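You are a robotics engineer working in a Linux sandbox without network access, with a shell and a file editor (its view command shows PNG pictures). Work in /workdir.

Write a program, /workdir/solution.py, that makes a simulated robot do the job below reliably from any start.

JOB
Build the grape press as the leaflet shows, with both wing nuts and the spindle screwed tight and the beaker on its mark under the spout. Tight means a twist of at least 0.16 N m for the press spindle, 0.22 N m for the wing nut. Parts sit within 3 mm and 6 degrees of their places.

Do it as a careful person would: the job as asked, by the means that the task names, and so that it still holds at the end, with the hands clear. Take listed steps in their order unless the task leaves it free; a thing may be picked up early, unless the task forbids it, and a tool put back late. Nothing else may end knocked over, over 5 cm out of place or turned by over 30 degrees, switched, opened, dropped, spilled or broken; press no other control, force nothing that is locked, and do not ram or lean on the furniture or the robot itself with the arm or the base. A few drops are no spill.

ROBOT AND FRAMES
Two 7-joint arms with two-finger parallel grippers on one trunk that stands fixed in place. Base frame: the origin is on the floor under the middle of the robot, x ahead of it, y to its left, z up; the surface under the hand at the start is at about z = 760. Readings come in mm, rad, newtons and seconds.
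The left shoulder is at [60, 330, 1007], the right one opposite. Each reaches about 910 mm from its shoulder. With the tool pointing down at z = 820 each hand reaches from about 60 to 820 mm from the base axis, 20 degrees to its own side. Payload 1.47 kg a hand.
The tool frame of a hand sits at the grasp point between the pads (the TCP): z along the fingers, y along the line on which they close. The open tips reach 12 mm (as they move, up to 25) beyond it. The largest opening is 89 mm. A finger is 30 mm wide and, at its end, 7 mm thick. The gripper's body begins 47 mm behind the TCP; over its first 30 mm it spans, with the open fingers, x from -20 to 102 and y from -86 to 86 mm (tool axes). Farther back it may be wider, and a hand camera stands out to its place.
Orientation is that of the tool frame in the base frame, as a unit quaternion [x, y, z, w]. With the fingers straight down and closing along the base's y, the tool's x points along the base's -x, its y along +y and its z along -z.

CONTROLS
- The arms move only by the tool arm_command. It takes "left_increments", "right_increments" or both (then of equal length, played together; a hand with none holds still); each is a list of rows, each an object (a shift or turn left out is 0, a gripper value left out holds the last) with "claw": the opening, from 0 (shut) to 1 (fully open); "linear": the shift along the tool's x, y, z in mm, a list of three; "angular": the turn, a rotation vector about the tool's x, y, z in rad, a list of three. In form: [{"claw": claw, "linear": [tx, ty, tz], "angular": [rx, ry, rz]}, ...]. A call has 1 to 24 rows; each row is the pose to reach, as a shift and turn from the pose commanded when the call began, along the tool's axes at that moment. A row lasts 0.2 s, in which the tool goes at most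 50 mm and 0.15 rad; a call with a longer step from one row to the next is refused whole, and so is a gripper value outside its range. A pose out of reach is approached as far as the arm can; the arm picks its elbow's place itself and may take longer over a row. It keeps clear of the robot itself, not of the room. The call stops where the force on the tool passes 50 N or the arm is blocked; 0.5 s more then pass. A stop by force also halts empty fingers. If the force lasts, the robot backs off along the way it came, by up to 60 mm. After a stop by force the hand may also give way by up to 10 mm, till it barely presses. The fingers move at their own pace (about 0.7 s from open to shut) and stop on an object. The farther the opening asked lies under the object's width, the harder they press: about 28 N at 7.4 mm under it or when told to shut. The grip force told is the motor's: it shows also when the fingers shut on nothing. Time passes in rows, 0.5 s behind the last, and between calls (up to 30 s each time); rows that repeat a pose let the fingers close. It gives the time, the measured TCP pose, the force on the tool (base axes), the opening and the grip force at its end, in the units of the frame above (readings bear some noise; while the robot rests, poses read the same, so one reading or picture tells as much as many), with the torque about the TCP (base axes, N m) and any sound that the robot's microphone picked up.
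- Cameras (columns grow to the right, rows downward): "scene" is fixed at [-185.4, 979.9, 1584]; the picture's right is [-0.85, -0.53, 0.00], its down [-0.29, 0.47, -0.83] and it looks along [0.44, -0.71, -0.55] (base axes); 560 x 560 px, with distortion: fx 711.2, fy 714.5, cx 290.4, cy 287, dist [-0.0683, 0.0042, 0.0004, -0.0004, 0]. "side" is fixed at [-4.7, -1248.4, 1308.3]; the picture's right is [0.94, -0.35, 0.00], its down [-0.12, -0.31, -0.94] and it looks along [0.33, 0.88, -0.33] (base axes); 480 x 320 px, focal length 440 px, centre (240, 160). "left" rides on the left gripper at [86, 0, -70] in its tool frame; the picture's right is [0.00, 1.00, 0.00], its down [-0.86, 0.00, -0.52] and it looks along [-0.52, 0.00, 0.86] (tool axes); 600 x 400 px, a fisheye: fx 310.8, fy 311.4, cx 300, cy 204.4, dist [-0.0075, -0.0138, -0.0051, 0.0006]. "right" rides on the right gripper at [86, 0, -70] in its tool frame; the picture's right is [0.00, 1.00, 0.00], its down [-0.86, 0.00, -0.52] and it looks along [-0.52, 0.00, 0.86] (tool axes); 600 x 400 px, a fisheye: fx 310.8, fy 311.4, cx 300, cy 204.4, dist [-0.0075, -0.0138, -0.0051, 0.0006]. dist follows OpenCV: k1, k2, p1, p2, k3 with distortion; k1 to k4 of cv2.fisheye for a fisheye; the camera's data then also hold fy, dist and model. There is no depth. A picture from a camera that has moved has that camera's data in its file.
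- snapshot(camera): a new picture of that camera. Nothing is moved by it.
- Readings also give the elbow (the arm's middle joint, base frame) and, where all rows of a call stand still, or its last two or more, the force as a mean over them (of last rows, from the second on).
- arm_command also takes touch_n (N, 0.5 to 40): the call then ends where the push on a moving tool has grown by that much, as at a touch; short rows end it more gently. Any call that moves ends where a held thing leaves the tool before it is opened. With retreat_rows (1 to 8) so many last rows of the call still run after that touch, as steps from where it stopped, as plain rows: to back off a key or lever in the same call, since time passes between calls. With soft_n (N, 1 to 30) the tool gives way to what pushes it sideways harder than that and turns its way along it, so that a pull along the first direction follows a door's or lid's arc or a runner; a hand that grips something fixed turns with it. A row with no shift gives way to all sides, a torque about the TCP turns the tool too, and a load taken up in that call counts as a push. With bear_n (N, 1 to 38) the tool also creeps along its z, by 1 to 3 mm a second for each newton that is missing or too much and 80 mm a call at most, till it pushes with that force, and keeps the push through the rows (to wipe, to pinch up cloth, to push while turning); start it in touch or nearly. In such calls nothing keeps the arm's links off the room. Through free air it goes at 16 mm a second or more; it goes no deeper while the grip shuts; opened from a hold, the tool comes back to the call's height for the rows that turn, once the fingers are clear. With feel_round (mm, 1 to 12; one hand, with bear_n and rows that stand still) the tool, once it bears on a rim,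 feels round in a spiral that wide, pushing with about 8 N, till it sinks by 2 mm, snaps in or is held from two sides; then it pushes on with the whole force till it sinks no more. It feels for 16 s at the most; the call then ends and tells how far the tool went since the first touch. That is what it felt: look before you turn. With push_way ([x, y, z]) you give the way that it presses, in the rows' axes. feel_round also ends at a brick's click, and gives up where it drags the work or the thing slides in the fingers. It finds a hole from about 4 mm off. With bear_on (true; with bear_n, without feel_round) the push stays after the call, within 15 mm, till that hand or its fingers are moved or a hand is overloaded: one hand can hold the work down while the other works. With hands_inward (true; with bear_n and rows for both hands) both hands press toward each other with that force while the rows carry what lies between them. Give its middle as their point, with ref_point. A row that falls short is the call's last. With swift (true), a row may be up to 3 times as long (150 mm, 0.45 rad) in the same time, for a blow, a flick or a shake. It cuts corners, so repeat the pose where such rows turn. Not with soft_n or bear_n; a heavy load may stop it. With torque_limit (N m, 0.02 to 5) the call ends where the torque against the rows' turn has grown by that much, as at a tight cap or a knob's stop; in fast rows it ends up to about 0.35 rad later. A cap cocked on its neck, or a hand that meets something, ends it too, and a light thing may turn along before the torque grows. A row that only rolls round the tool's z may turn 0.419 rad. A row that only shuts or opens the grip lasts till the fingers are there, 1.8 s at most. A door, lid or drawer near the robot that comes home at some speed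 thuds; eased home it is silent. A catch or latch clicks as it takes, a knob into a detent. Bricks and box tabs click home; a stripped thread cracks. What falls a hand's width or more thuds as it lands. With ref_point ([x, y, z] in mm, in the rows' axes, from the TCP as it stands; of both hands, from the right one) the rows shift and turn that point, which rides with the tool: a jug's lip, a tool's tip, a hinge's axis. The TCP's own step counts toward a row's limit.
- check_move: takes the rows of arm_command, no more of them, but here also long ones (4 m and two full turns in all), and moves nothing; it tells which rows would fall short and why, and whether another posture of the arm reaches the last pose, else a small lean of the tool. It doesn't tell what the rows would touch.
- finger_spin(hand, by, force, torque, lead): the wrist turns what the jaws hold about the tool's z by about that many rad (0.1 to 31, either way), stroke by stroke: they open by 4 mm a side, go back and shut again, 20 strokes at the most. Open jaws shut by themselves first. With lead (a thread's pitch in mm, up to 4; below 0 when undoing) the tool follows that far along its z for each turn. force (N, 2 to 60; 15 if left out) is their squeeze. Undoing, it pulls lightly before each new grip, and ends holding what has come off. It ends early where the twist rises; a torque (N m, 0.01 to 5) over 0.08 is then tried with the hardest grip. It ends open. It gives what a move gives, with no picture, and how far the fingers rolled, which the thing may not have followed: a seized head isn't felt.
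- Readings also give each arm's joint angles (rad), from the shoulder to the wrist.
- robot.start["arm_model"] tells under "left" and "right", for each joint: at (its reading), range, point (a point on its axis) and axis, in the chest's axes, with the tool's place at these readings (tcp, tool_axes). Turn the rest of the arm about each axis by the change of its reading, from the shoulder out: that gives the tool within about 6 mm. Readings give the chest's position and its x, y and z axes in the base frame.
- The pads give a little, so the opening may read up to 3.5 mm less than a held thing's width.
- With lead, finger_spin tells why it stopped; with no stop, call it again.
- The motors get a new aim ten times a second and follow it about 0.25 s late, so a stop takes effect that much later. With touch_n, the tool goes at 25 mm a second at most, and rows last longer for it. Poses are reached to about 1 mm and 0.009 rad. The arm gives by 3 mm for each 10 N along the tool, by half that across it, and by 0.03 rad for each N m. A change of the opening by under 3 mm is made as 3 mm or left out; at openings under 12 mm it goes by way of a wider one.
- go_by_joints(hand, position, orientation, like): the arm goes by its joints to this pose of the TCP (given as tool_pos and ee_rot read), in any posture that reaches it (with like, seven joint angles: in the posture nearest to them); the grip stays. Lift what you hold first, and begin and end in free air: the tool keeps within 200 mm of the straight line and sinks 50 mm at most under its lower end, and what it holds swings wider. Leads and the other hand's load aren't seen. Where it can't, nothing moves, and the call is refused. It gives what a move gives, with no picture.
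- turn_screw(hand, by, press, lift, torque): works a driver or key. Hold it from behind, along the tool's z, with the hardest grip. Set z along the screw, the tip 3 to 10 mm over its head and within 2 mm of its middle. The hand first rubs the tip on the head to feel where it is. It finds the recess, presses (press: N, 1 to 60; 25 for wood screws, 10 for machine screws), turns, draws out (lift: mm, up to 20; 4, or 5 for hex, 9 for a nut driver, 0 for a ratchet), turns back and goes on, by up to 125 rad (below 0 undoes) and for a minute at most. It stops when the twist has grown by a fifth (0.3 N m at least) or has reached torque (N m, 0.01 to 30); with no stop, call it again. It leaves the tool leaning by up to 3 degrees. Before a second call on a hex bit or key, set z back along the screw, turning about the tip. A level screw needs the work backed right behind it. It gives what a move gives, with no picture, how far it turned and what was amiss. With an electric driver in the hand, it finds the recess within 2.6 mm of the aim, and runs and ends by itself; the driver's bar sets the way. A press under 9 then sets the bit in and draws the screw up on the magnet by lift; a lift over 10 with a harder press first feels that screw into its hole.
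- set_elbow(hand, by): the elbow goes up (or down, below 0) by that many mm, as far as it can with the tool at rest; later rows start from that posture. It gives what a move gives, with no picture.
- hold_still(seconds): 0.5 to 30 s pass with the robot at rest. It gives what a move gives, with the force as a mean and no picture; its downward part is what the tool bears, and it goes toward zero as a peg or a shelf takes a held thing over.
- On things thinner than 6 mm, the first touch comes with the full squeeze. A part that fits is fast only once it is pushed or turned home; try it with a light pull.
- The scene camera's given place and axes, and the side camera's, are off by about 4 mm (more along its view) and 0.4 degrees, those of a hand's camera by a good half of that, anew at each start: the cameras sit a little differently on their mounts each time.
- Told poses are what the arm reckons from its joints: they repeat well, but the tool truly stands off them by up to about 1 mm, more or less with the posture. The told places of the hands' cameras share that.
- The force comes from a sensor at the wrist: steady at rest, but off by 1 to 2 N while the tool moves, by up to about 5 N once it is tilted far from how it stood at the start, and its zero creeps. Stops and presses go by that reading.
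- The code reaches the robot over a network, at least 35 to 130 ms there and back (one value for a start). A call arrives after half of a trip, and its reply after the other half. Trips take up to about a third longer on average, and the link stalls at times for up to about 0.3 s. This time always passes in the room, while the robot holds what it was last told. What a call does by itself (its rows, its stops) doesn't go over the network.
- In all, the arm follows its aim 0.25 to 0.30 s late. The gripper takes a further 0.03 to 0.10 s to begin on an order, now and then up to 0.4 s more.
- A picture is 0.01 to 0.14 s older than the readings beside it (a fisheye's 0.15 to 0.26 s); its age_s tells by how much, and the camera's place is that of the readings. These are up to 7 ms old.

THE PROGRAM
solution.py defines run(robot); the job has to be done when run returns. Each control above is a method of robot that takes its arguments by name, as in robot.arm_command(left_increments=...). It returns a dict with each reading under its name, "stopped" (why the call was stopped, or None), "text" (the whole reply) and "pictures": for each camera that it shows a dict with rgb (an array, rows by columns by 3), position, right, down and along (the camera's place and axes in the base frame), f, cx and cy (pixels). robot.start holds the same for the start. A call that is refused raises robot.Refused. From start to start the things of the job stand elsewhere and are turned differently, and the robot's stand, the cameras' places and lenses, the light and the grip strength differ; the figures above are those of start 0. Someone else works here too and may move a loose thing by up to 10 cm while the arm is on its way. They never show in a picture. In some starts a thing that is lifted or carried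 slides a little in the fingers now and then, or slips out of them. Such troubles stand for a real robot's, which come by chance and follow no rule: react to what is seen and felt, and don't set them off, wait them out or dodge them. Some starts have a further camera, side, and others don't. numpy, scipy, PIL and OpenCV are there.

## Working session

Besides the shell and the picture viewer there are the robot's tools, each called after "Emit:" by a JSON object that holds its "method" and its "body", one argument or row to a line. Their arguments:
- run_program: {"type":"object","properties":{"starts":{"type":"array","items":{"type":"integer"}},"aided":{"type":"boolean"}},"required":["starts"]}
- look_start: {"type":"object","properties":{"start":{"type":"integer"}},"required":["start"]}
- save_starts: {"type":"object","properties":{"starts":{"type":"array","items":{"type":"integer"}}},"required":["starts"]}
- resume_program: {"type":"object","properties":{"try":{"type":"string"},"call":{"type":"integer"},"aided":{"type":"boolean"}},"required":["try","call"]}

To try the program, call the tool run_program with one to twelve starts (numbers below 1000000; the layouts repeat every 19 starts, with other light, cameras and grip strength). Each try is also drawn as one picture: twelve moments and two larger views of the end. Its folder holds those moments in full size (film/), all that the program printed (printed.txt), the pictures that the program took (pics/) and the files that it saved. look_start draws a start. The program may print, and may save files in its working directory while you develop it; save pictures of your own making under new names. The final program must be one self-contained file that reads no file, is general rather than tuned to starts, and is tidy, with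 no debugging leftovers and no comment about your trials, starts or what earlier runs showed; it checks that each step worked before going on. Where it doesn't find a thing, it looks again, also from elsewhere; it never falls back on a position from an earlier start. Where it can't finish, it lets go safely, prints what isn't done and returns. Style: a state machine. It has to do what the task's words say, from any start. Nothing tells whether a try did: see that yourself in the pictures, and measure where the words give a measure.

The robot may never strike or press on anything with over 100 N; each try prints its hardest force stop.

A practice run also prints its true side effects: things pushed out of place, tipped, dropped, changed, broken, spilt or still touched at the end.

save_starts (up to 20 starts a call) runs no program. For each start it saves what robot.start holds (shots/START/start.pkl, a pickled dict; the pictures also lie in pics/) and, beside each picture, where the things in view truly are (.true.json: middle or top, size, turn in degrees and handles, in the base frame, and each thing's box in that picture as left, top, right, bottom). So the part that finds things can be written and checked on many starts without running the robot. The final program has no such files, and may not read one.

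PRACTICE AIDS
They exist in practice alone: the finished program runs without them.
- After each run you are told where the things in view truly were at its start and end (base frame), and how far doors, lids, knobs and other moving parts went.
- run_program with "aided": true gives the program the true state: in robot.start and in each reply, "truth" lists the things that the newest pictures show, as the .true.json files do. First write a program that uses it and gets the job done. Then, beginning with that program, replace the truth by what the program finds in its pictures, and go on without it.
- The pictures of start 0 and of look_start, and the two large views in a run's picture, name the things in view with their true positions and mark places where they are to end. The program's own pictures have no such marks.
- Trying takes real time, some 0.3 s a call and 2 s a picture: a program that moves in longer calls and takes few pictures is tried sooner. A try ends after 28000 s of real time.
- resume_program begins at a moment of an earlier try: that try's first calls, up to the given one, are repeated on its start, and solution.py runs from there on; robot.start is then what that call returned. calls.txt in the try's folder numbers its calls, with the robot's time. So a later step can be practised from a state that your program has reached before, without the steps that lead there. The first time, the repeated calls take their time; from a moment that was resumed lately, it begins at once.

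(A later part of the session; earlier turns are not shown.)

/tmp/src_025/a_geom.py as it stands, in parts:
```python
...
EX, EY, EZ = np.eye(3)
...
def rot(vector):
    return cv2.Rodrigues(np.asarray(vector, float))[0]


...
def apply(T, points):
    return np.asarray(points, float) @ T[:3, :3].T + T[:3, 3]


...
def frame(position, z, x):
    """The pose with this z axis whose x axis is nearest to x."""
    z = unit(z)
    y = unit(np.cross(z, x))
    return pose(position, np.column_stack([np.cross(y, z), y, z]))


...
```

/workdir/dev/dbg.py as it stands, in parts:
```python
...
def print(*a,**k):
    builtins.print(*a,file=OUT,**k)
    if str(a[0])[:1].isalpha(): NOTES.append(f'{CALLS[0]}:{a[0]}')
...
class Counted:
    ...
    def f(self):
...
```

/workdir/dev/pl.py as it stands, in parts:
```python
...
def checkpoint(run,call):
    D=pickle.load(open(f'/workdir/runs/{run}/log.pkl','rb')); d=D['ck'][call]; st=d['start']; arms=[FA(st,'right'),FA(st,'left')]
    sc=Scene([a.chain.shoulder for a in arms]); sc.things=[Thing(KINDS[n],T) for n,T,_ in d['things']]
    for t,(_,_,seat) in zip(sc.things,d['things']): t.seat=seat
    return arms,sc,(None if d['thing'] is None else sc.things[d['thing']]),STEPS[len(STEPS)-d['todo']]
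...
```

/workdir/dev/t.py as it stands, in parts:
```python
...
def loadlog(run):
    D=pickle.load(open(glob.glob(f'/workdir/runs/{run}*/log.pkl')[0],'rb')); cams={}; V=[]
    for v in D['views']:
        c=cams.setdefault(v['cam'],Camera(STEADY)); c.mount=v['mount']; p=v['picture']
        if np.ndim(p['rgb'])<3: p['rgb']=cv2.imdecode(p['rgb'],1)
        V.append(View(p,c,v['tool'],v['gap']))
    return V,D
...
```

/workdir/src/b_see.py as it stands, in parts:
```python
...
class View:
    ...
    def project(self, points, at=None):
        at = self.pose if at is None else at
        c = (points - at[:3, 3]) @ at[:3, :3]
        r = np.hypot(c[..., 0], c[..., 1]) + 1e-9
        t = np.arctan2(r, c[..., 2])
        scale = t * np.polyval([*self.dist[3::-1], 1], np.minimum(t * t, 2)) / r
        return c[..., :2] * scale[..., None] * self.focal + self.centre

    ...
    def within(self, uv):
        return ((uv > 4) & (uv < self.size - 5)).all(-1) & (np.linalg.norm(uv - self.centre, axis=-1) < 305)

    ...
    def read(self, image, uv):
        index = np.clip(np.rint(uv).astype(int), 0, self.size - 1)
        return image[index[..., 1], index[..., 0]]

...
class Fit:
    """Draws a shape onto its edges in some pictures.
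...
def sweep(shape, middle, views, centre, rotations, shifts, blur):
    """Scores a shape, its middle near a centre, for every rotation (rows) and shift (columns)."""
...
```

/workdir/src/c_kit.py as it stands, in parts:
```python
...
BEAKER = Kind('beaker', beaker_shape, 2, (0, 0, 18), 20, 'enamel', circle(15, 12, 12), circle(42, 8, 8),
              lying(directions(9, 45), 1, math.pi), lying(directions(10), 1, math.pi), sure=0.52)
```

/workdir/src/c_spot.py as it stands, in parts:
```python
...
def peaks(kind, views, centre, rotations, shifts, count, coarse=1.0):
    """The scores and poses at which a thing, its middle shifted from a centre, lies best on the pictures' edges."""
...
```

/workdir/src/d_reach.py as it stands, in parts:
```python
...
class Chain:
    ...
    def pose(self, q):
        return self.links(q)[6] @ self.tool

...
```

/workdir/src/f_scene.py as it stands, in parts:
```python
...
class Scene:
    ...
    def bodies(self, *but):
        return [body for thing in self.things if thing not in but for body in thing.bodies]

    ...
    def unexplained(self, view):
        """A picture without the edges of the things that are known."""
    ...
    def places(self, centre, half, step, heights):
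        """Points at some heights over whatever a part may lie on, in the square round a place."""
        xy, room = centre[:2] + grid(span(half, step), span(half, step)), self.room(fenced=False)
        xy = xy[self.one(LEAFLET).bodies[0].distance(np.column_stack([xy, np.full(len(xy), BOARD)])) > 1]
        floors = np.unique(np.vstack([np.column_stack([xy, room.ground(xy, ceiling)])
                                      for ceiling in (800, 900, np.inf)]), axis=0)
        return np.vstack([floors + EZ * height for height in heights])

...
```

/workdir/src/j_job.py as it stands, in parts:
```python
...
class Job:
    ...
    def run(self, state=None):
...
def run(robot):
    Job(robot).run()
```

View /workdir/pics/a.png

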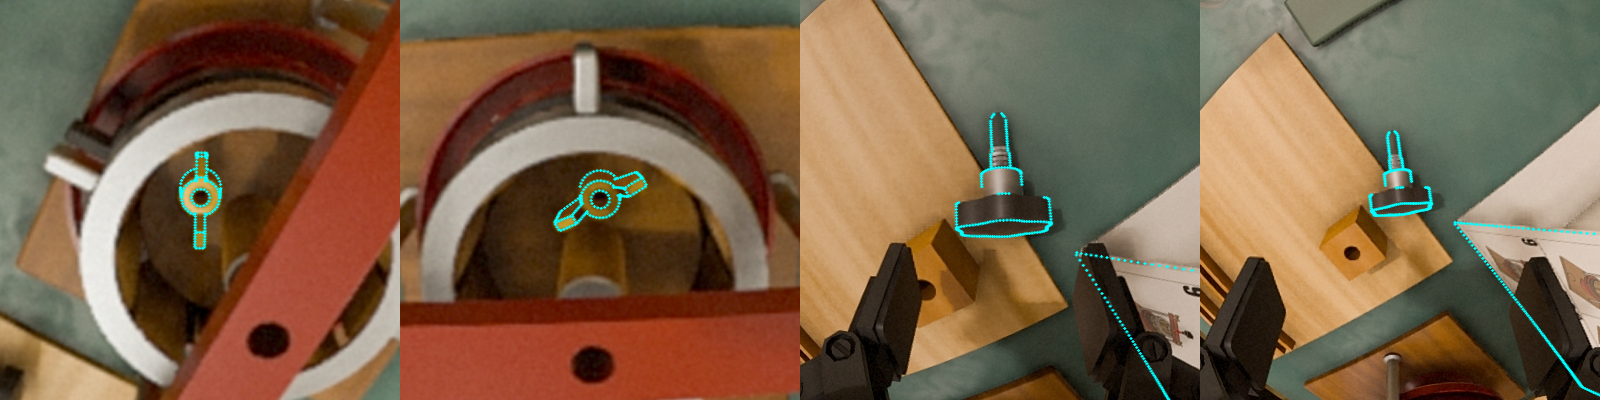

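```bash
cd /workdir; cat > /tmp/v9.py <<'E'
exec(open('/workdir/dev/pl.py').read())
V,D=loadlog('026_start80'); arms,sc,th,step=checkpoint('026_start80',976); sc.things.remove(th)
F=[sc.unexplained(v) for v in V[128:131]]; kind=BEAKER; c=np.array([546,-687,783.])
P=sc.places(np.array([540,-620,770.]),140,2.8*kind.coarse,np.arange(18,40,6.5))
cells=np.floor(P / (60, 60, 120) - (0, 0, 0.3)) @ (1, 1e3, 1e6); S=[]
for cell in np.unique(cells):
    here=P[cells==cell]; ce=here.mean(0); seeing=[v for v in F if v.within(v.project(ce))]
    if len(seeing)>1: S+=[(s,math.dist(apply(T,kind.middle),c),T[:3,2].round(1),len(seeing)) for s,T in peaks(kind,seeing,ce,kind.unusual,here-ce,3,kind.coarse)]
for s in sorted(S,key=lambda s:-s[0])[:12]: print(s)
T=pose([ 544.65, -668.8 ,  784.16],frame((0,0,0),(0.09,-1,-.03),EX)[:3,:3]); f=Fit(kind.shape,T,F,blockers=sc.bodies()).run(5,4,3,2); print(f.match,f.evidence,f.T[:3,2])
for b in (2,3,4): print(b,sweep(kind.rough,kind.middle,F,apply(f.T,kind.middle),np.array([f.T[:3,:3],f.T[:3,:3]@rot(EX*math.pi)]),np.zeros((1,3)),b).ravel())
E
OPENBLAS_NUM_THREADS=1 python3 /tmp/v9.py
```

```text
(101.98026, 5.594997765861913, array([-0.1,  0.2,  1. ]), 3)
(99.92251, 5.594997765861913, array([0., 0., 1.]), 3)
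(99.57784, 5.594997765861913, array([-0.1, -0.2,  1. ]), 3)
(45.967407, 65.09900460068494, array([-0. ,  1. , -0.2]), 3)
(45.543045, 68.55403708024784, array([-0. ,  1. , -0.2]), 3)
(37.080765, 71.53577286924349, array([-0. ,  1. , -0.2]), 3)
(36.67746, 79.27675069022442, array([-0. ,  1. , -0.2]), 3)
(34.863503, 70.2864652689264, array([ 0.1,  1. , -0.2]), 3)
(34.494156, 66.6637082676924, array([ 0.1,  1. , -0.2]), 3)
(31.55071, 12.311360607179013, array([0.2, 0.3, 0.9]), 3)
(29.600498, 12.614277624977175, array([0.1, 0.2, 1. ]), 3)
(29.497566, 12.614277624977175, array([-0.1,  0.2,  1. ]), 3)
0.9055019706751273 301.15448819579103 [ 0.08 -1.   -0.03]
2 [63.31 59.75]
3 [62.4  75.59]
4 [59.61 79.65]
```

```bash
cd /workdir; ls; cat mk.sh; wc -l src/*.py; cat src/a_geom.py
```

```text
dev
mk.sh
pics
runs
shots
solution.py
src
start0
tool_list.py
#!/bin/bash
# ./mk.sh            -> final program;  ./mk.sh d ["extra python"] -> with debug layer
cd /workdir
if [ -n "$1" ]; then cat src/*.py dev/dbg.py > solution.py; echo "$2" >> solution.py; else cat src/*.py > solution.py; fi
python3 -c "import ast;ast.parse(open('solution.py').read())"; python3 -m pyflakes solution.py 2>/dev/null | head; wc -l solution.py
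   280 src/a_geom.py
   286 src/b_see.py
   212 src/c_kit.py
    89 src/c_spot.py
   168 src/d_reach.py
   110 src/e_arm.py
   186 src/f_scene.py
   328 src/g_plan.py
    61 src/h_steps.py
   120 src/i_pilot.py
   469 src/j_job.py
  2309 total
"""Builds the grape press: staves, hoop, ring, plunger, yoke, wing nuts, spindle, beaker.

Lengths are in mm, angles in rad, poses are 4 x 4 matrices in the robot's base frame.
"""
import contextlib
import copy
import functools
import itertools
import math

import cv2
import numpy as np
from scipy import sparse
from scipy.spatial import ConvexHull
from scipy.spatial.transform import Rotation

EX, EY, EZ = np.eye(3)
TABLE = 760.0
BOARD = 770.0


# ---------------------------------------------------------------- poses

def unit(v):
    v = np.asarray(v, float)
    return v / (np.linalg.norm(v, axis=-1, keepdims=True) + 1e-12)


def cross(a, b):
    return a[..., [1, 2, 0]] * b[..., [2, 0, 1]] - a[..., [2, 0, 1]] * b[..., [1, 2, 0]]


def rot(vector):
    return cv2.Rodrigues(np.asarray(vector, float))[0]


def rotvec(matrix):
    m = matrix
    axis = np.array([m[2, 1] - m[1, 2], m[0, 2] - m[2, 0], m[1, 0] - m[0, 1]]) / 2
    sine, cosine = math.sqrt(axis @ axis), (m[0, 0] + m[1, 1] + m[2, 2] - 1) / 2
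    if cosine < -0.99:
        return Rotation.from_matrix(m[:3, :3]).as_rotvec()
    return axis * math.atan2(sine, cosine) / (sine + 1e-15)


def pose(position=(0, 0, 0), matrix=None):
    out = np.eye(4)
    out[:3, 3] = position
    if matrix is not None:
        out[:3, :3] = matrix
    return out


def flat(x, y, z, yaw=0.0):
    return pose((x, y, z), rot(EZ * yaw))


def turn(vector):
    return pose(matrix=rot(vector))


def inv(T):
    return pose(-T[:3, :3].T @ T[:3, 3], T[:3, :3].T)


def apply(T, points):
    return np.asarray(points, float) @ T[:3, :3].T + T[:3, 3]


def shifted(T, by):
    return pose(T[:3, 3] + by, T[:3, :3])


def nudged(T, twist, about):
    """T, shifted by twist[:3] and turned by twist[3:] about a point."""
    return pose(about + twist[:3]) @ turn(twist[3:]) @ pose(-about) @ T


def yaw_of(T):
    return math.atan2(T[1, 0], T[0, 0])


def tilt_of(T):
    return math.acos(np.clip(T[2, 2], -1, 1))


def wrap(angle, period=2 * math.pi):
    return (angle + period / 2) % period - period / 2


def apart(A, B):
    """Distance and angle between two poses."""
    return np.linalg.norm(A[:3, 3] - B[:3, 3]), np.linalg.norm(rotvec(inv(A) @ B))


def frame(position, z, x):
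    """The pose with this z axis whose x axis is nearest to x."""
    z = unit(z)
    y = unit(np.cross(z, x))
    return pose(position, np.column_stack([np.cross(y, z), y, z]))


def between(A, B, share):
    return pose(A[:3, 3] + share * (B[:3, 3] - A[:3, 3]), A[:3, :3] @ rot(share * rotvec(inv(A) @ B)))


def grid(*axes):
    return np.stack(np.meshgrid(*axes, indexing='ij'), -1).reshape(-1, len(axes)).astype(float)


def span(half, step):
    return np.arange(-int(half / step), int(half / step) + 1) * step


def circle(radius, z=0.0, n=24, phase=0.0):
    a = phase + np.arange(n) * 2 * math.pi / n
    return np.column_stack([radius * np.cos(a), radius * np.sin(a), np.full(n, float(z))])


# ---------------------------------------------------------------- shapes

class Solid:
    """A convex body: its corners and its faces as half spaces."""

    def __init__(self, corners, planes=None):
        self.corners = np.asarray(corners, float)
        if planes is None:
            planes = ConvexHull(self.corners).equations
            planes = planes[np.unique(planes.round(4), axis=0, return_index=True)[1]]
        self.planes = planes
        self.centre = (self.corners.min(0) + self.corners.max(0)) / 2
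        self.radius = np.linalg.norm(self.corners - self.centre, axis=1).max()

    def at(self, T):
        normals = self.planes[:, :3] @ T[:3, :3].T
        return Solid(apply(T, self.corners), np.column_stack([normals, self.planes[:, 3] - normals @ T[:3, 3]]))

    def distance(self, points):
        return (points @ self.planes[:, :3].T + self.planes[:, 3]).max(-1)

    def hides(self, points, eye, grow=-0.4):
        """Which points lie behind this body as seen from the eye."""
        way = points - eye
        t = np.clip(way @ (self.centre - eye) / (way * way).sum(1), 0, 1)
        near = np.linalg.norm(eye + way * t[:, None] - self.centre, axis=1) < self.radius + max(grow, 0)
        if near.any():
            start = self.planes[:, :3] @ eye + self.planes[:, 3] - grow
            slope = way[near] @ self.planes[:, :3].T
            t = -start / np.where(np.abs(slope) < 1e-9, 1e-9, slope)
            enter = np.where(slope < -1e-9, t, 0).max(1)
            leave = np.where(slope > -1e-9, t, 1).min(1)
            near[near] = np.maximum(enter, 0) < np.minimum(leave, 1)
        return near


def block(x0, x1, y0, y1, z0, z1):
    return Solid(list(itertools.product((x0, x1), (y0, y1), (z0, z1))))


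def drum(radius, z0, z1, top=None, n=16):
    return Solid(np.vstack([circle(radius, z0, n), circle(top or radius, z1, n)]))


def skin(solid, step, radius=0.0):
    """Balls spread over the surface of a convex solid."""
    points = []
    for corners in solid.corners[ConvexHull(solid.corners).simplices]:
        n = math.ceil(2 * np.linalg.norm(corners - np.roll(corners, 1, 0), axis=1).max() / step)
        shares = grid(range(n + 1), range(n + 1))
        shares = shares[shares.sum(1) <= n] / n
        points.append(corners[0] + shares @ (corners[1:] - corners[0]))
    points = np.vstack([solid.corners, *points])
    points = points[np.unique(np.floor(points / step), axis=0, return_index=True)[1]]
    return np.column_stack([points, np.full(len(points), radius)])


class Shape:
    """What a thing looks like (points on its edges) and the room it takes (convex solids).

    An edge row holds: point, direction, the normals of the two faces that meet there, and
    whether the faces blend, so that the edge shows only as an outline.
    """

    def __init__(self, step=3.0):
        self.step = step
        self.edges = np.zeros((0, 13))
        self.solids = []

    def add(self, points, ways, n1, n2, smooth=False):
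        points = np.atleast_2d(points)
        columns = [np.broadcast_to(unit(v), points.shape) for v in (ways, n1, n2)]
        rows = np.hstack([points, *columns, np.full((len(points), 1), float(smooth))])
        self.edges = np.vstack([self.edges, rows])
        return self

    def line(self, a, b, n1=EZ, n2=EZ, smooth=False):
        a, b = np.array(a, float), np.array(b, float)
        n = max(2, round(np.linalg.norm(b - a) / self.step))
        return self.add(a + np.outer((np.arange(n) + 0.5) / n, b - a), b - a, n1, n2, smooth)

    def outline(self, corners):
        for a, b in zip(corners, np.roll(corners, -1, 0)):
            self.line(a, b)
        return self

    def rim(self, radius, z, up=1, out=1, at=(0, 0, 0)):
        """A circular edge between a level face (up: 1 or -1) and a wall (out: 1, -1, or 0 for none)."""
        radial = circle(1, 0, max(16, 4 * round(1.6 * radius / self.step)))
        wall = radial * out if out else EZ * up
        return self.add(radial * radius + EZ * z + at, np.cross(EZ, radial), EZ * up, wall)

    def wall(self, radius, z0, z1, top=None, at=(0, 0, 0), n=48):
        top = top or radius
        lean = EZ * (radius - top) / (z1 - z0)
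        sides = [circle(1, 0, n, s * math.pi / n) + lean for s in (-1, 1)]
        low, high = circle(radius, z0, n) + at, circle(top, z1, n) + at
        count = max(2, round((z1 - z0) / self.step))
        for share in (np.arange(count) + 0.5) / count:
            self.add(low + share * (high - low), high - low, *sides, smooth=True)
        return self

    def cylinder(self, radius, z0, z1, at=(0, 0, 0), ends=(True, True)):
        self.wall(radius, z0, z1, at=at)
        for z, up, wanted in zip((z0, z1), (-1, 1), ends):
            if wanted:
                self.rim(radius, z, up, at=at)
        return self.fill(drum(radius, z0, z1).at(pose(at)))

    def prism(self, corners, z0, z1, T=np.eye(4), foot=True):
        """A convex polygon (anticlockwise), drawn out along z and placed at T."""
        low, high = [np.column_stack([corners, np.full(len(corners), z)]) for z in (z0, z1)]
        normals = unit(np.cross(np.roll(low, -1, 0) - low, EZ))
        part = Shape(self.step)
        for i, normal in enumerate(normals):
            j = (i + 1) % len(low)
            part.line(high[i], high[j], EZ, normal).line(low[j], high[j], normal, normals[j])
            if foot:
                part.line(low[i], low[j], -EZ, normal)
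        return self.join(part.fill(Solid(np.vstack([low, high]))), T)

    def box(self, x0, x1, y0, y1, z0, z1, foot=True):
        return self.prism([(x0, y0), (x1, y0), (x1, y1), (x0, y1)], z0, z1, foot=foot)

    def stack(self, *levels):
        """A convex body through rectangles, each given as half length, half width and height."""
        rings = [np.array([(-x, -y, z), (x, -y, z), (x, y, z), (-x, y, z)]) for x, y, z in levels]
        sides = [unit(np.cross(np.roll(a, -1, 0) - a, b - a)) for a, b in zip(rings, rings[1:])]
        faces = [[-EZ] * 4, *sides, [EZ] * 4]
        for i in range(4):
            for k in range(len(rings)):
                self.line(rings[k][i], rings[k][(i + 1) % 4], faces[k][i], faces[k + 1][i])
            for k, side in enumerate(sides):
                self.line(rings[k][i], rings[k + 1][i], side[i], side[i - 1])
        return self.fill(Solid(np.vstack(rings)))

    def fill(self, *solids):
        self.solids += solids
        return self

    def join(self, other, T=np.eye(4)):
        rows = other.edges.copy()
        rows[:, :3] = apply(T, rows[:, :3])
        for i in (3, 6, 9):
            rows[:, i:i + 3] = rows[:, i:i + 3] @ T[:3, :3].T
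        self.edges = np.vstack([self.edges, rows])
        return self.fill(*self.bodies(T, other))

    def bodies(self, T, other=None):
        return [s.at(T) for s in (other or self).solids]

    def facing(self, eyes):
        """For each eye (in the shape's own frame), which edge rows are turned towards it."""
        a, b = [eyes @ n.T - (n * self.edges[:, :3]).sum(1) for n in (self.edges[:, 6:9], self.edges[:, 9:12])]
        return np.where(self.edges[:, 12] > 0, a * b < 0, np.maximum(a, b) > 4)

    def seen_from(self, eye):
        rows = self.edges[self.facing(eye)]
        for solid in self.solids:
            rows = rows[~solid.hides(rows[:, :3], eye)]
        return rows
```

```bash
cd /workdir; cat src/b_see.py
```

```text
# ---------------------------------------------------------------- seeing

MOUNT = frame((86, 0, -70), (-0.517, 0, 0.856), EY)
UNTRIED = (3, 3, 3, 0.01, 0.01, 0.01)
STEADY = (0.3, 0.3, 0.3, 1e-3, 1e-3, 1e-3)
LOOSE = (10, 10, 10, 0.4, 0.4, 0.4)
LEVEL = (10, 10, 0.1, 1e-4, 1e-4, 0.2)


def finger_tip(gap):
    """How far the fingers reach beyond the TCP at an opening."""
    return math.sqrt(60 ** 2 - (gap / 2 - 8.5) ** 2) - 35.7


def finger_bodies(gap):
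    """The fingers and the palm, as far as they block the hand camera's view."""
    tip, bodies = finger_tip(gap), [block(-30, 30, -55, 55, -150, -47)]
    for s in (-1, 1):
        side = [(0, 1), (7.5, 1), (14, -28), (14, -46), (0, -46)]
        bodies.append(Solid([(x, s * (gap / 2 + y), tip + z) for x in (-16, 16) for y, z in side]))
        bodies.append(block(-30, 19, s * (gap / 2 - 2), s * 90, -80, tip - 42))
    return bodies


def sector(twice, side=0.0):
    """Which of eight directions an edge has, given as twice the angle of its normal."""
    return np.rint(np.angle(twice) * 4 / math.pi + side).astype(int) % 8


class Camera:
    """A hand's camera. Its mount is put right by looking at the press from several sides.

    give: how far (mm, rad) a picture may have been taken off the pose that is reckoned for it.
    """

    def __init__(self, give=UNTRIED):
        self.mount, self.give = MOUNT.copy(), give


class View:
    """One fisheye picture, with the pose of the tool that carried the camera."""

    def __init__(self, picture, camera, tool, gap):
        self.camera, self.tool = camera, tool
        self.rgb = np.asarray(picture['rgb'])
        self.size = np.array(self.rgb.shape[1::-1])
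        self.focal = np.array([picture['f'], picture.get('fy', picture['f'])])
        self.centre = np.array([picture['cx'], picture['cy']])
        self.dist = np.asarray(picture['dist'], float)
        gain = 150 / np.percentile(self.rgb[60:-100, 100:-100].max(2), 80)
        self.tone = cv2.GaussianBlur(np.sqrt(self.rgb.astype(np.float32) * np.float32(gain) + 8), (0, 0), 0.6)
        self.fingers = [s.at(tool) for s in finger_bodies(gap)]
        self.maps, self.known = {}, None

    @property
    def pose(self):
        return self.tool @ self.camera.mount

    def project(self, points, at=None):
        at = self.pose if at is None else at
        c = (points - at[:3, 3]) @ at[:3, :3]
        r = np.hypot(c[..., 0], c[..., 1]) + 1e-9
        t = np.arctan2(r, c[..., 2])
        scale = t * np.polyval([*self.dist[3::-1], 1], np.minimum(t * t, 2)) / r
        return c[..., :2] * scale[..., None] * self.focal + self.centre

    def rays(self, uv, at=None):
        at = self.pose if at is None else at
        xy = (uv - self.centre) / self.focal
        t = bent = np.linalg.norm(xy, axis=-1, keepdims=True) + 1e-9
        for _ in range(6):
            t = bent / np.polyval([*self.dist[3::-1], 1], t * t)
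        return np.concatenate([xy * np.sin(t) / bent, np.cos(t)], -1) @ at[:3, :3].T

    def within(self, uv):
        return ((uv > 4) & (uv < self.size - 5)).all(-1) & (np.linalg.norm(uv - self.centre, axis=-1) < 305)

    def shows(self, points, blockers=()):
        """Which points (n x 3) are in the picture and hidden neither by the fingers nor by the blockers."""
        eye, clear = self.pose[:3, 3], self.within(self.project(points))
        for solid in (*self.fingers, *blockers):
            if clear.any():
                clear[clear] = ~solid.hides(points[clear], eye)
        return clear

    def read(self, image, uv):
        index = np.clip(np.rint(uv).astype(int), 0, self.size - 1)
        return image[index[..., 1], index[..., 0]]

    def cached(self, key, make):
        if key not in self.maps:
            self.maps[key] = make()
        return self.maps[key]

    def thin_edges(self):
        """The picture's edges, one pixel wide, as complex numbers: twice the angle of their normal."""
        gx, gy = [cv2.Sobel(self.tone, cv2.CV_32F, *d, scale=1 / 8) for d in ((1, 0), (0, 1))]
        twice = cv2.GaussianBlur(np.dstack([(gx * gx - gy * gy).sum(2), 2 * (gx * gy).sum(2)]), (0, 0), 0.7)
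        twice = twice[..., 0] + 1j * twice[..., 1]
        strength, angle = np.sqrt(np.abs(twice)).astype(np.float32), np.angle(twice) / 2
        v, u = np.indices(strength.shape, np.float32)
        ridge = np.ones(strength.shape, bool)
        for s in (-1, 1):
            ridge &= strength >= cv2.remap(strength, (u + s * np.cos(angle)).astype(np.float32),
                                           (v + s * np.sin(angle)).astype(np.float32), cv2.INTER_LINEAR)
        floor = 0.04 + 1.2 * np.median(strength)
        return np.clip((strength - floor) / 0.3, 0, 1) * ridge * np.exp(2j * angle)

    def besides(self, points, pieces):
        """This picture, with no regard to the fingers or to some known edges (pieces, each about its point)."""
        known = np.zeros((*self.size[::-1], 8), np.uint8)
        uv = self.project(points[:, None] + pieces[:, None] * np.linspace(-0.5, 0.5, 5)[:, None])
        u, v = np.clip(np.rint(uv), 0, self.size - 1).astype(int).transpose(2, 0, 1)
        for side in (-0.5, 0.5):
            known[v, u, sector(-((uv[:, -1] - uv[:, 0]) @ (1, 1j)) ** 2, side)[:, None]] = 1
        coarse = grid(*[np.arange(2, size, 4) for size in self.size])
        hidden = ~self.shows(self.pose[:3, 3] + 400 * self.rays(coarse)).reshape(self.size // 4).T
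        known[hidden.repeat(4, 0).repeat(4, 1)] = 1
        view, edges = copy.copy(self), self.cached('edges', self.thin_edges)
        view.known = cv2.dilate(known, cv2.getStructuringElement(cv2.MORPH_ELLIPSE, (5, 5)))
        view.maps = {'edges': edges * (np.take_along_axis(view.known, sector(edges)[..., None], 2)[..., 0] == 0)}
        return view

    def heeds(self, uv, along):
        """Which of some expected edges don't fall on known ones."""
        if self.known is None:
            return np.ones(len(uv), bool)
        return self.read(self.known, uv)[np.arange(len(uv)), sector(-(along @ (1, 1j)) ** 2)] == 0

    def field(self, blur):
        """The edges, spread out so that a shape still scores when it is a few pixels off."""
        def make():
            edges = self.cached('edges', self.thin_edges)
            spread = cv2.GaussianBlur(np.dstack([edges.real, edges.imag]).astype(np.float32), (0, 0), blur)
            spread *= 2.5 * blur
            return (spread / np.maximum(1, np.linalg.norm(spread, axis=2, keepdims=True))).reshape(-1, 2).T.copy()
        return self.cached(('field', blur), make)

    def corners(self):
        """How much edges of differing directions crowd round each pixel, from 0 to 1."""
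        def make():
            edges = self.cached('edges', self.thin_edges)
            parts = cv2.GaussianBlur(np.dstack([edges.real, edges.imag, np.abs(edges)]).astype(np.float32), (0, 0), 6)
            return np.clip((parts[..., 2] - np.hypot(parts[..., 0], parts[..., 1])) / 0.12, 0, 1)
        return self.cached('corners', make)

    def tint(self, name):
        """Where the picture has a colour, from 0 to 1."""
        def make():
            hue, pure, light = cv2.split(cv2.cvtColor((self.tone ** 2 - 8) / 150, cv2.COLOR_RGB2HSV))
            green = (hue > 75) & (hue < 185) & (pure > 0.14)
            mask = {'red': ((hue < 19) | (hue > 335)) & (pure > 0.35),
                    'warm': (hue > 19) & (hue < 58) & (pure > 0.2),
                    'black': (light < 0.52) & (pure < 0.62) & ~green,
                    'grey': (light > 0.35) & (pure < 0.42) & ~green,
                    'white': (light > 0.8) & (pure < 0.3) & ~green,
                    'enamel': ((hue > 185) & (hue < 320)) | ((light > 0.3) & (pure < 0.36) & ~green)}[name]
            return cv2.GaussianBlur(mask.astype(np.float32), (0, 0), 1.0)
        return self.cached(name, make)

    def nearest_edges(self, uv, along, reach):
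        """Looks across each expected edge; gives the offset of the edge found and how clear it is."""
        across = along[:, ::-1] * (-1, 1)
        steps = np.arange(-reach - 1.5, reach + 1.6, 0.5)
        lines = uv[:, None] + across[:, None] * steps[:, None]
        strips = [cv2.remap(self.tone, (lines + k * along[:, None]).astype(np.float32), None, cv2.INTER_LINEAR)
                  for k in (-1, 0, 1)]
        profile = sum(strips) / 3
        slope = np.linalg.norm(profile[:, 3:] - profile[:, :-3], axis=2)
        lengthwise = np.linalg.norm(strips[2] - strips[0], axis=2) * 0.75
        steps = (steps[3:] + steps[:-3]) / 2
        peak = (slope[:, 1:-1] >= slope[:, 2:]) & (slope[:, 1:-1] > slope[:, :-2])
        peak &= lengthwise[:, 2:-3] + lengthwise[:, 3:-2] < 1.4 * slope[:, 1:-1]
        merit = peak * np.minimum(slope[:, 1:-1], 2.5) * np.exp(-(steps[1:-1] / reach) ** 2)
        i, row = merit.argmax(1) + 1, np.arange(len(uv))
        before, top, after = slope[row, i - 1], slope[row, i], slope[row, i + 1]
        offset = steps[i] + np.clip(0.25 * (before - after) / np.minimum(before - 2 * top + after, -1e-6), -0.25, 0.25)
        return offset, np.clip((top - 0.2) / 0.7, 0, 1) * (merit.max(1) > 0)


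class Fit:
    """Draws a shape onto its edges in some pictures.

    give: how far (mm, rad) the pose is expected to be off, along and about the given axes,
    which pass through the shape's middle or through a pivot.
    """

    def __init__(self, shape, T, views, give=LOOSE, axes=np.eye(3), blockers=(), camera=None, pivot=None):
        self.shape, self.T, self.views, self.blockers, self.camera = shape, T, views, blockers, camera
        self.axes = np.kron(np.eye(2), axes)
        self.stiffness = 1 / np.concatenate([give, UNTRIED, *(view.camera.give for view in views)])
        self.moved = np.zeros(len(self.stiffness))
        self.middle = shape.edges[:, :3].mean(0) if pivot is None else pivot
        self.match = self.evidence = self.length = 0.0
        self.seen = [None] * len(views)

    def eye(self, k):
        view = self.views[k]
        return nudged(view.pose, self.moved[12 + 6 * k:18 + 6 * k], view.pose[:3, 3])

    def measure(self, k, reach, anew):
        """The visible edge points of one view: place, plane normal per pixel, offset, clearness, length."""
        view, eye = self.views[k], self.eye(k)
        if anew:
            rows = self.shape.seen_from(apply(inv(self.T), eye[:3, 3]))
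            self.seen[k] = rows[view.shows(apply(self.T, rows[:, :3]), self.blockers)]
        points, ways = apply(self.T, self.seen[k][:, :3]), self.seen[k][:, 3:6] @ self.T[:3, :3].T
        if not len(points):
            return points, points, *np.zeros((3, 0))
        uv = view.project(points, eye)
        along = view.project(points + ways, eye) - uv
        offset, clear = view.nearest_edges(uv, unit(along), reach)
        normal = np.cross(unit(points - eye[:3, 3]), ways)
        length = np.linalg.norm(normal, axis=1) * view.heeds(uv, along)
        normal = unit(normal)
        gain = ((view.project(points + normal, eye) - uv) * unit(along)[:, ::-1] * (-1, 1)).sum(1)
        return points, normal * gain[:, None], offset, clear, length

    def step(self, reach, anew):
        middle, blocks, offsets, weights = apply(self.T, self.middle), [], [], []
        for k, view in enumerate(self.views):
            points, normal, offset, clear, length = self.measure(k, reach, anew)
            rows = np.zeros((len(points), len(self.moved)))
            rows[:, :6] = np.hstack([normal, np.cross(points - middle, normal)]) @ self.axes
            own = -np.hstack([normal, np.cross(points - view.pose[:3, 3], normal)])
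            rows[:, 12 + 6 * k:18 + 6 * k] = own
            if view.camera is self.camera:
                rows[:, 6:12] = own @ np.kron(np.eye(2), view.tool[:3, :3])
            blocks.append(rows), offsets.append(offset), weights.append(clear * length)
        rows, offset, weight = np.vstack(blocks), np.concatenate(offsets), np.concatenate(weights)
        change, scale = np.zeros(len(self.moved)), 0.15 + reach / 5
        for widen in (2, 1, 1):
            trust = weight / (1 + ((rows @ change - offset) / (scale * widen)) ** 2) / (0.6 + reach / 4) ** 2
            change = np.linalg.solve(rows.T @ (rows * trust[:, None]) + np.diag(self.stiffness ** 2),
                                     rows.T @ (offset * trust) - self.stiffness ** 2 * self.moved)
        self.moved += change
        self.T = nudged(self.T, self.axes @ change[:6], middle)
        if self.camera:
            self.camera.mount = nudged(self.camera.mount, change[6:12], self.camera.mount[:3, 3])

    def run(self, *reaches):
        """Gives itself, with length (of the edges in view), match (the share that was found) and evidence."""
        for i, reach in enumerate(reaches if self.views else ()):
            self.step(reach, i % 2 == 0)
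        found = total = 0.0
        for k in range(len(self.views)):
            _, _, offset, clear, length = self.measure(k, 1.5, True)
            found += (length * np.minimum(1, 2 * clear) * np.exp(-(offset / 1.1) ** 4)).sum()
            total += length.sum()
        self.length, self.match = total * self.shape.step, found / (total + 4)
        self.evidence = (found - 0.4 * total) * self.shape.step
        return self


def sweep(shape, middle, views, centre, rotations, shifts, blur):
    """Scores a shape, its middle near a centre, for every rotation (rows) and shift (columns)."""
    if (batches := len(rotations) * len(shape.edges) // 150_000) > 1:
        return np.vstack([sweep(shape, middle, views, centre, some, shifts, blur)
                          for some in np.array_split(rotations, batches)])
    scores = np.zeros((len(rotations), len(shifts)), np.float32)
    for view in views:
        which, row = np.nonzero(shape.facing((view.pose[:3, 3] - centre) @ rotations + middle))
        points = centre + np.einsum('nij,nj->ni', rotations[which], shape.edges[row, :3] - middle)
        uv = view.project(points)
        keep = view.within(uv)
        if not keep.any():
            continue
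        which, row, points, uv = which[keep], row[keep], points[keep], uv[keep]
        _, first, column = np.unique(np.rint(2 * uv / blur) @ (1, 1e4), return_index=True, return_inverse=True)
        slope = view.project(points[first, None] + np.eye(3)) - uv[first, None]
        ways = np.einsum('nij,nj->ni', rotations[which], shape.edges[row, 3:6])
        along = np.einsum('ni,ni->n', ways, (slope @ (1, 1j) / np.linalg.norm(slope, axis=(1, 2))[:, None])[column])
        twice = -along ** 2 / (np.abs(along) + 1e-9)
        weights = [sparse.csr_matrix((values.astype(np.float32), (which, column)), (len(rotations), len(first)))
                   for values in (twice.real, twice.imag)]
        origin = view.project(centre)
        bend = view.project(centre + shifts) - origin - shifts @ (view.project(centre + np.eye(3)) - origin)
        for some in np.array_split(np.arange(len(shifts)), 1 + len(first) * len(shifts) // 1_000_000):
            u, v = [np.clip(np.rint(uv[first, i, None] + slope[..., i] @ shifts[some].T + bend[some, i]),
                            0, view.size[i] - 1) for i in (0, 1)]
            index = (u + v * view.size[0]).astype(np.int32)
            scores[:, some] += sum(weight @ field[index] for weight, field in zip(weights, view.field(blur)))
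        scores -= 0.2 * np.bincount(which, np.abs(along), len(rotations))[:, None]
    return scores
```

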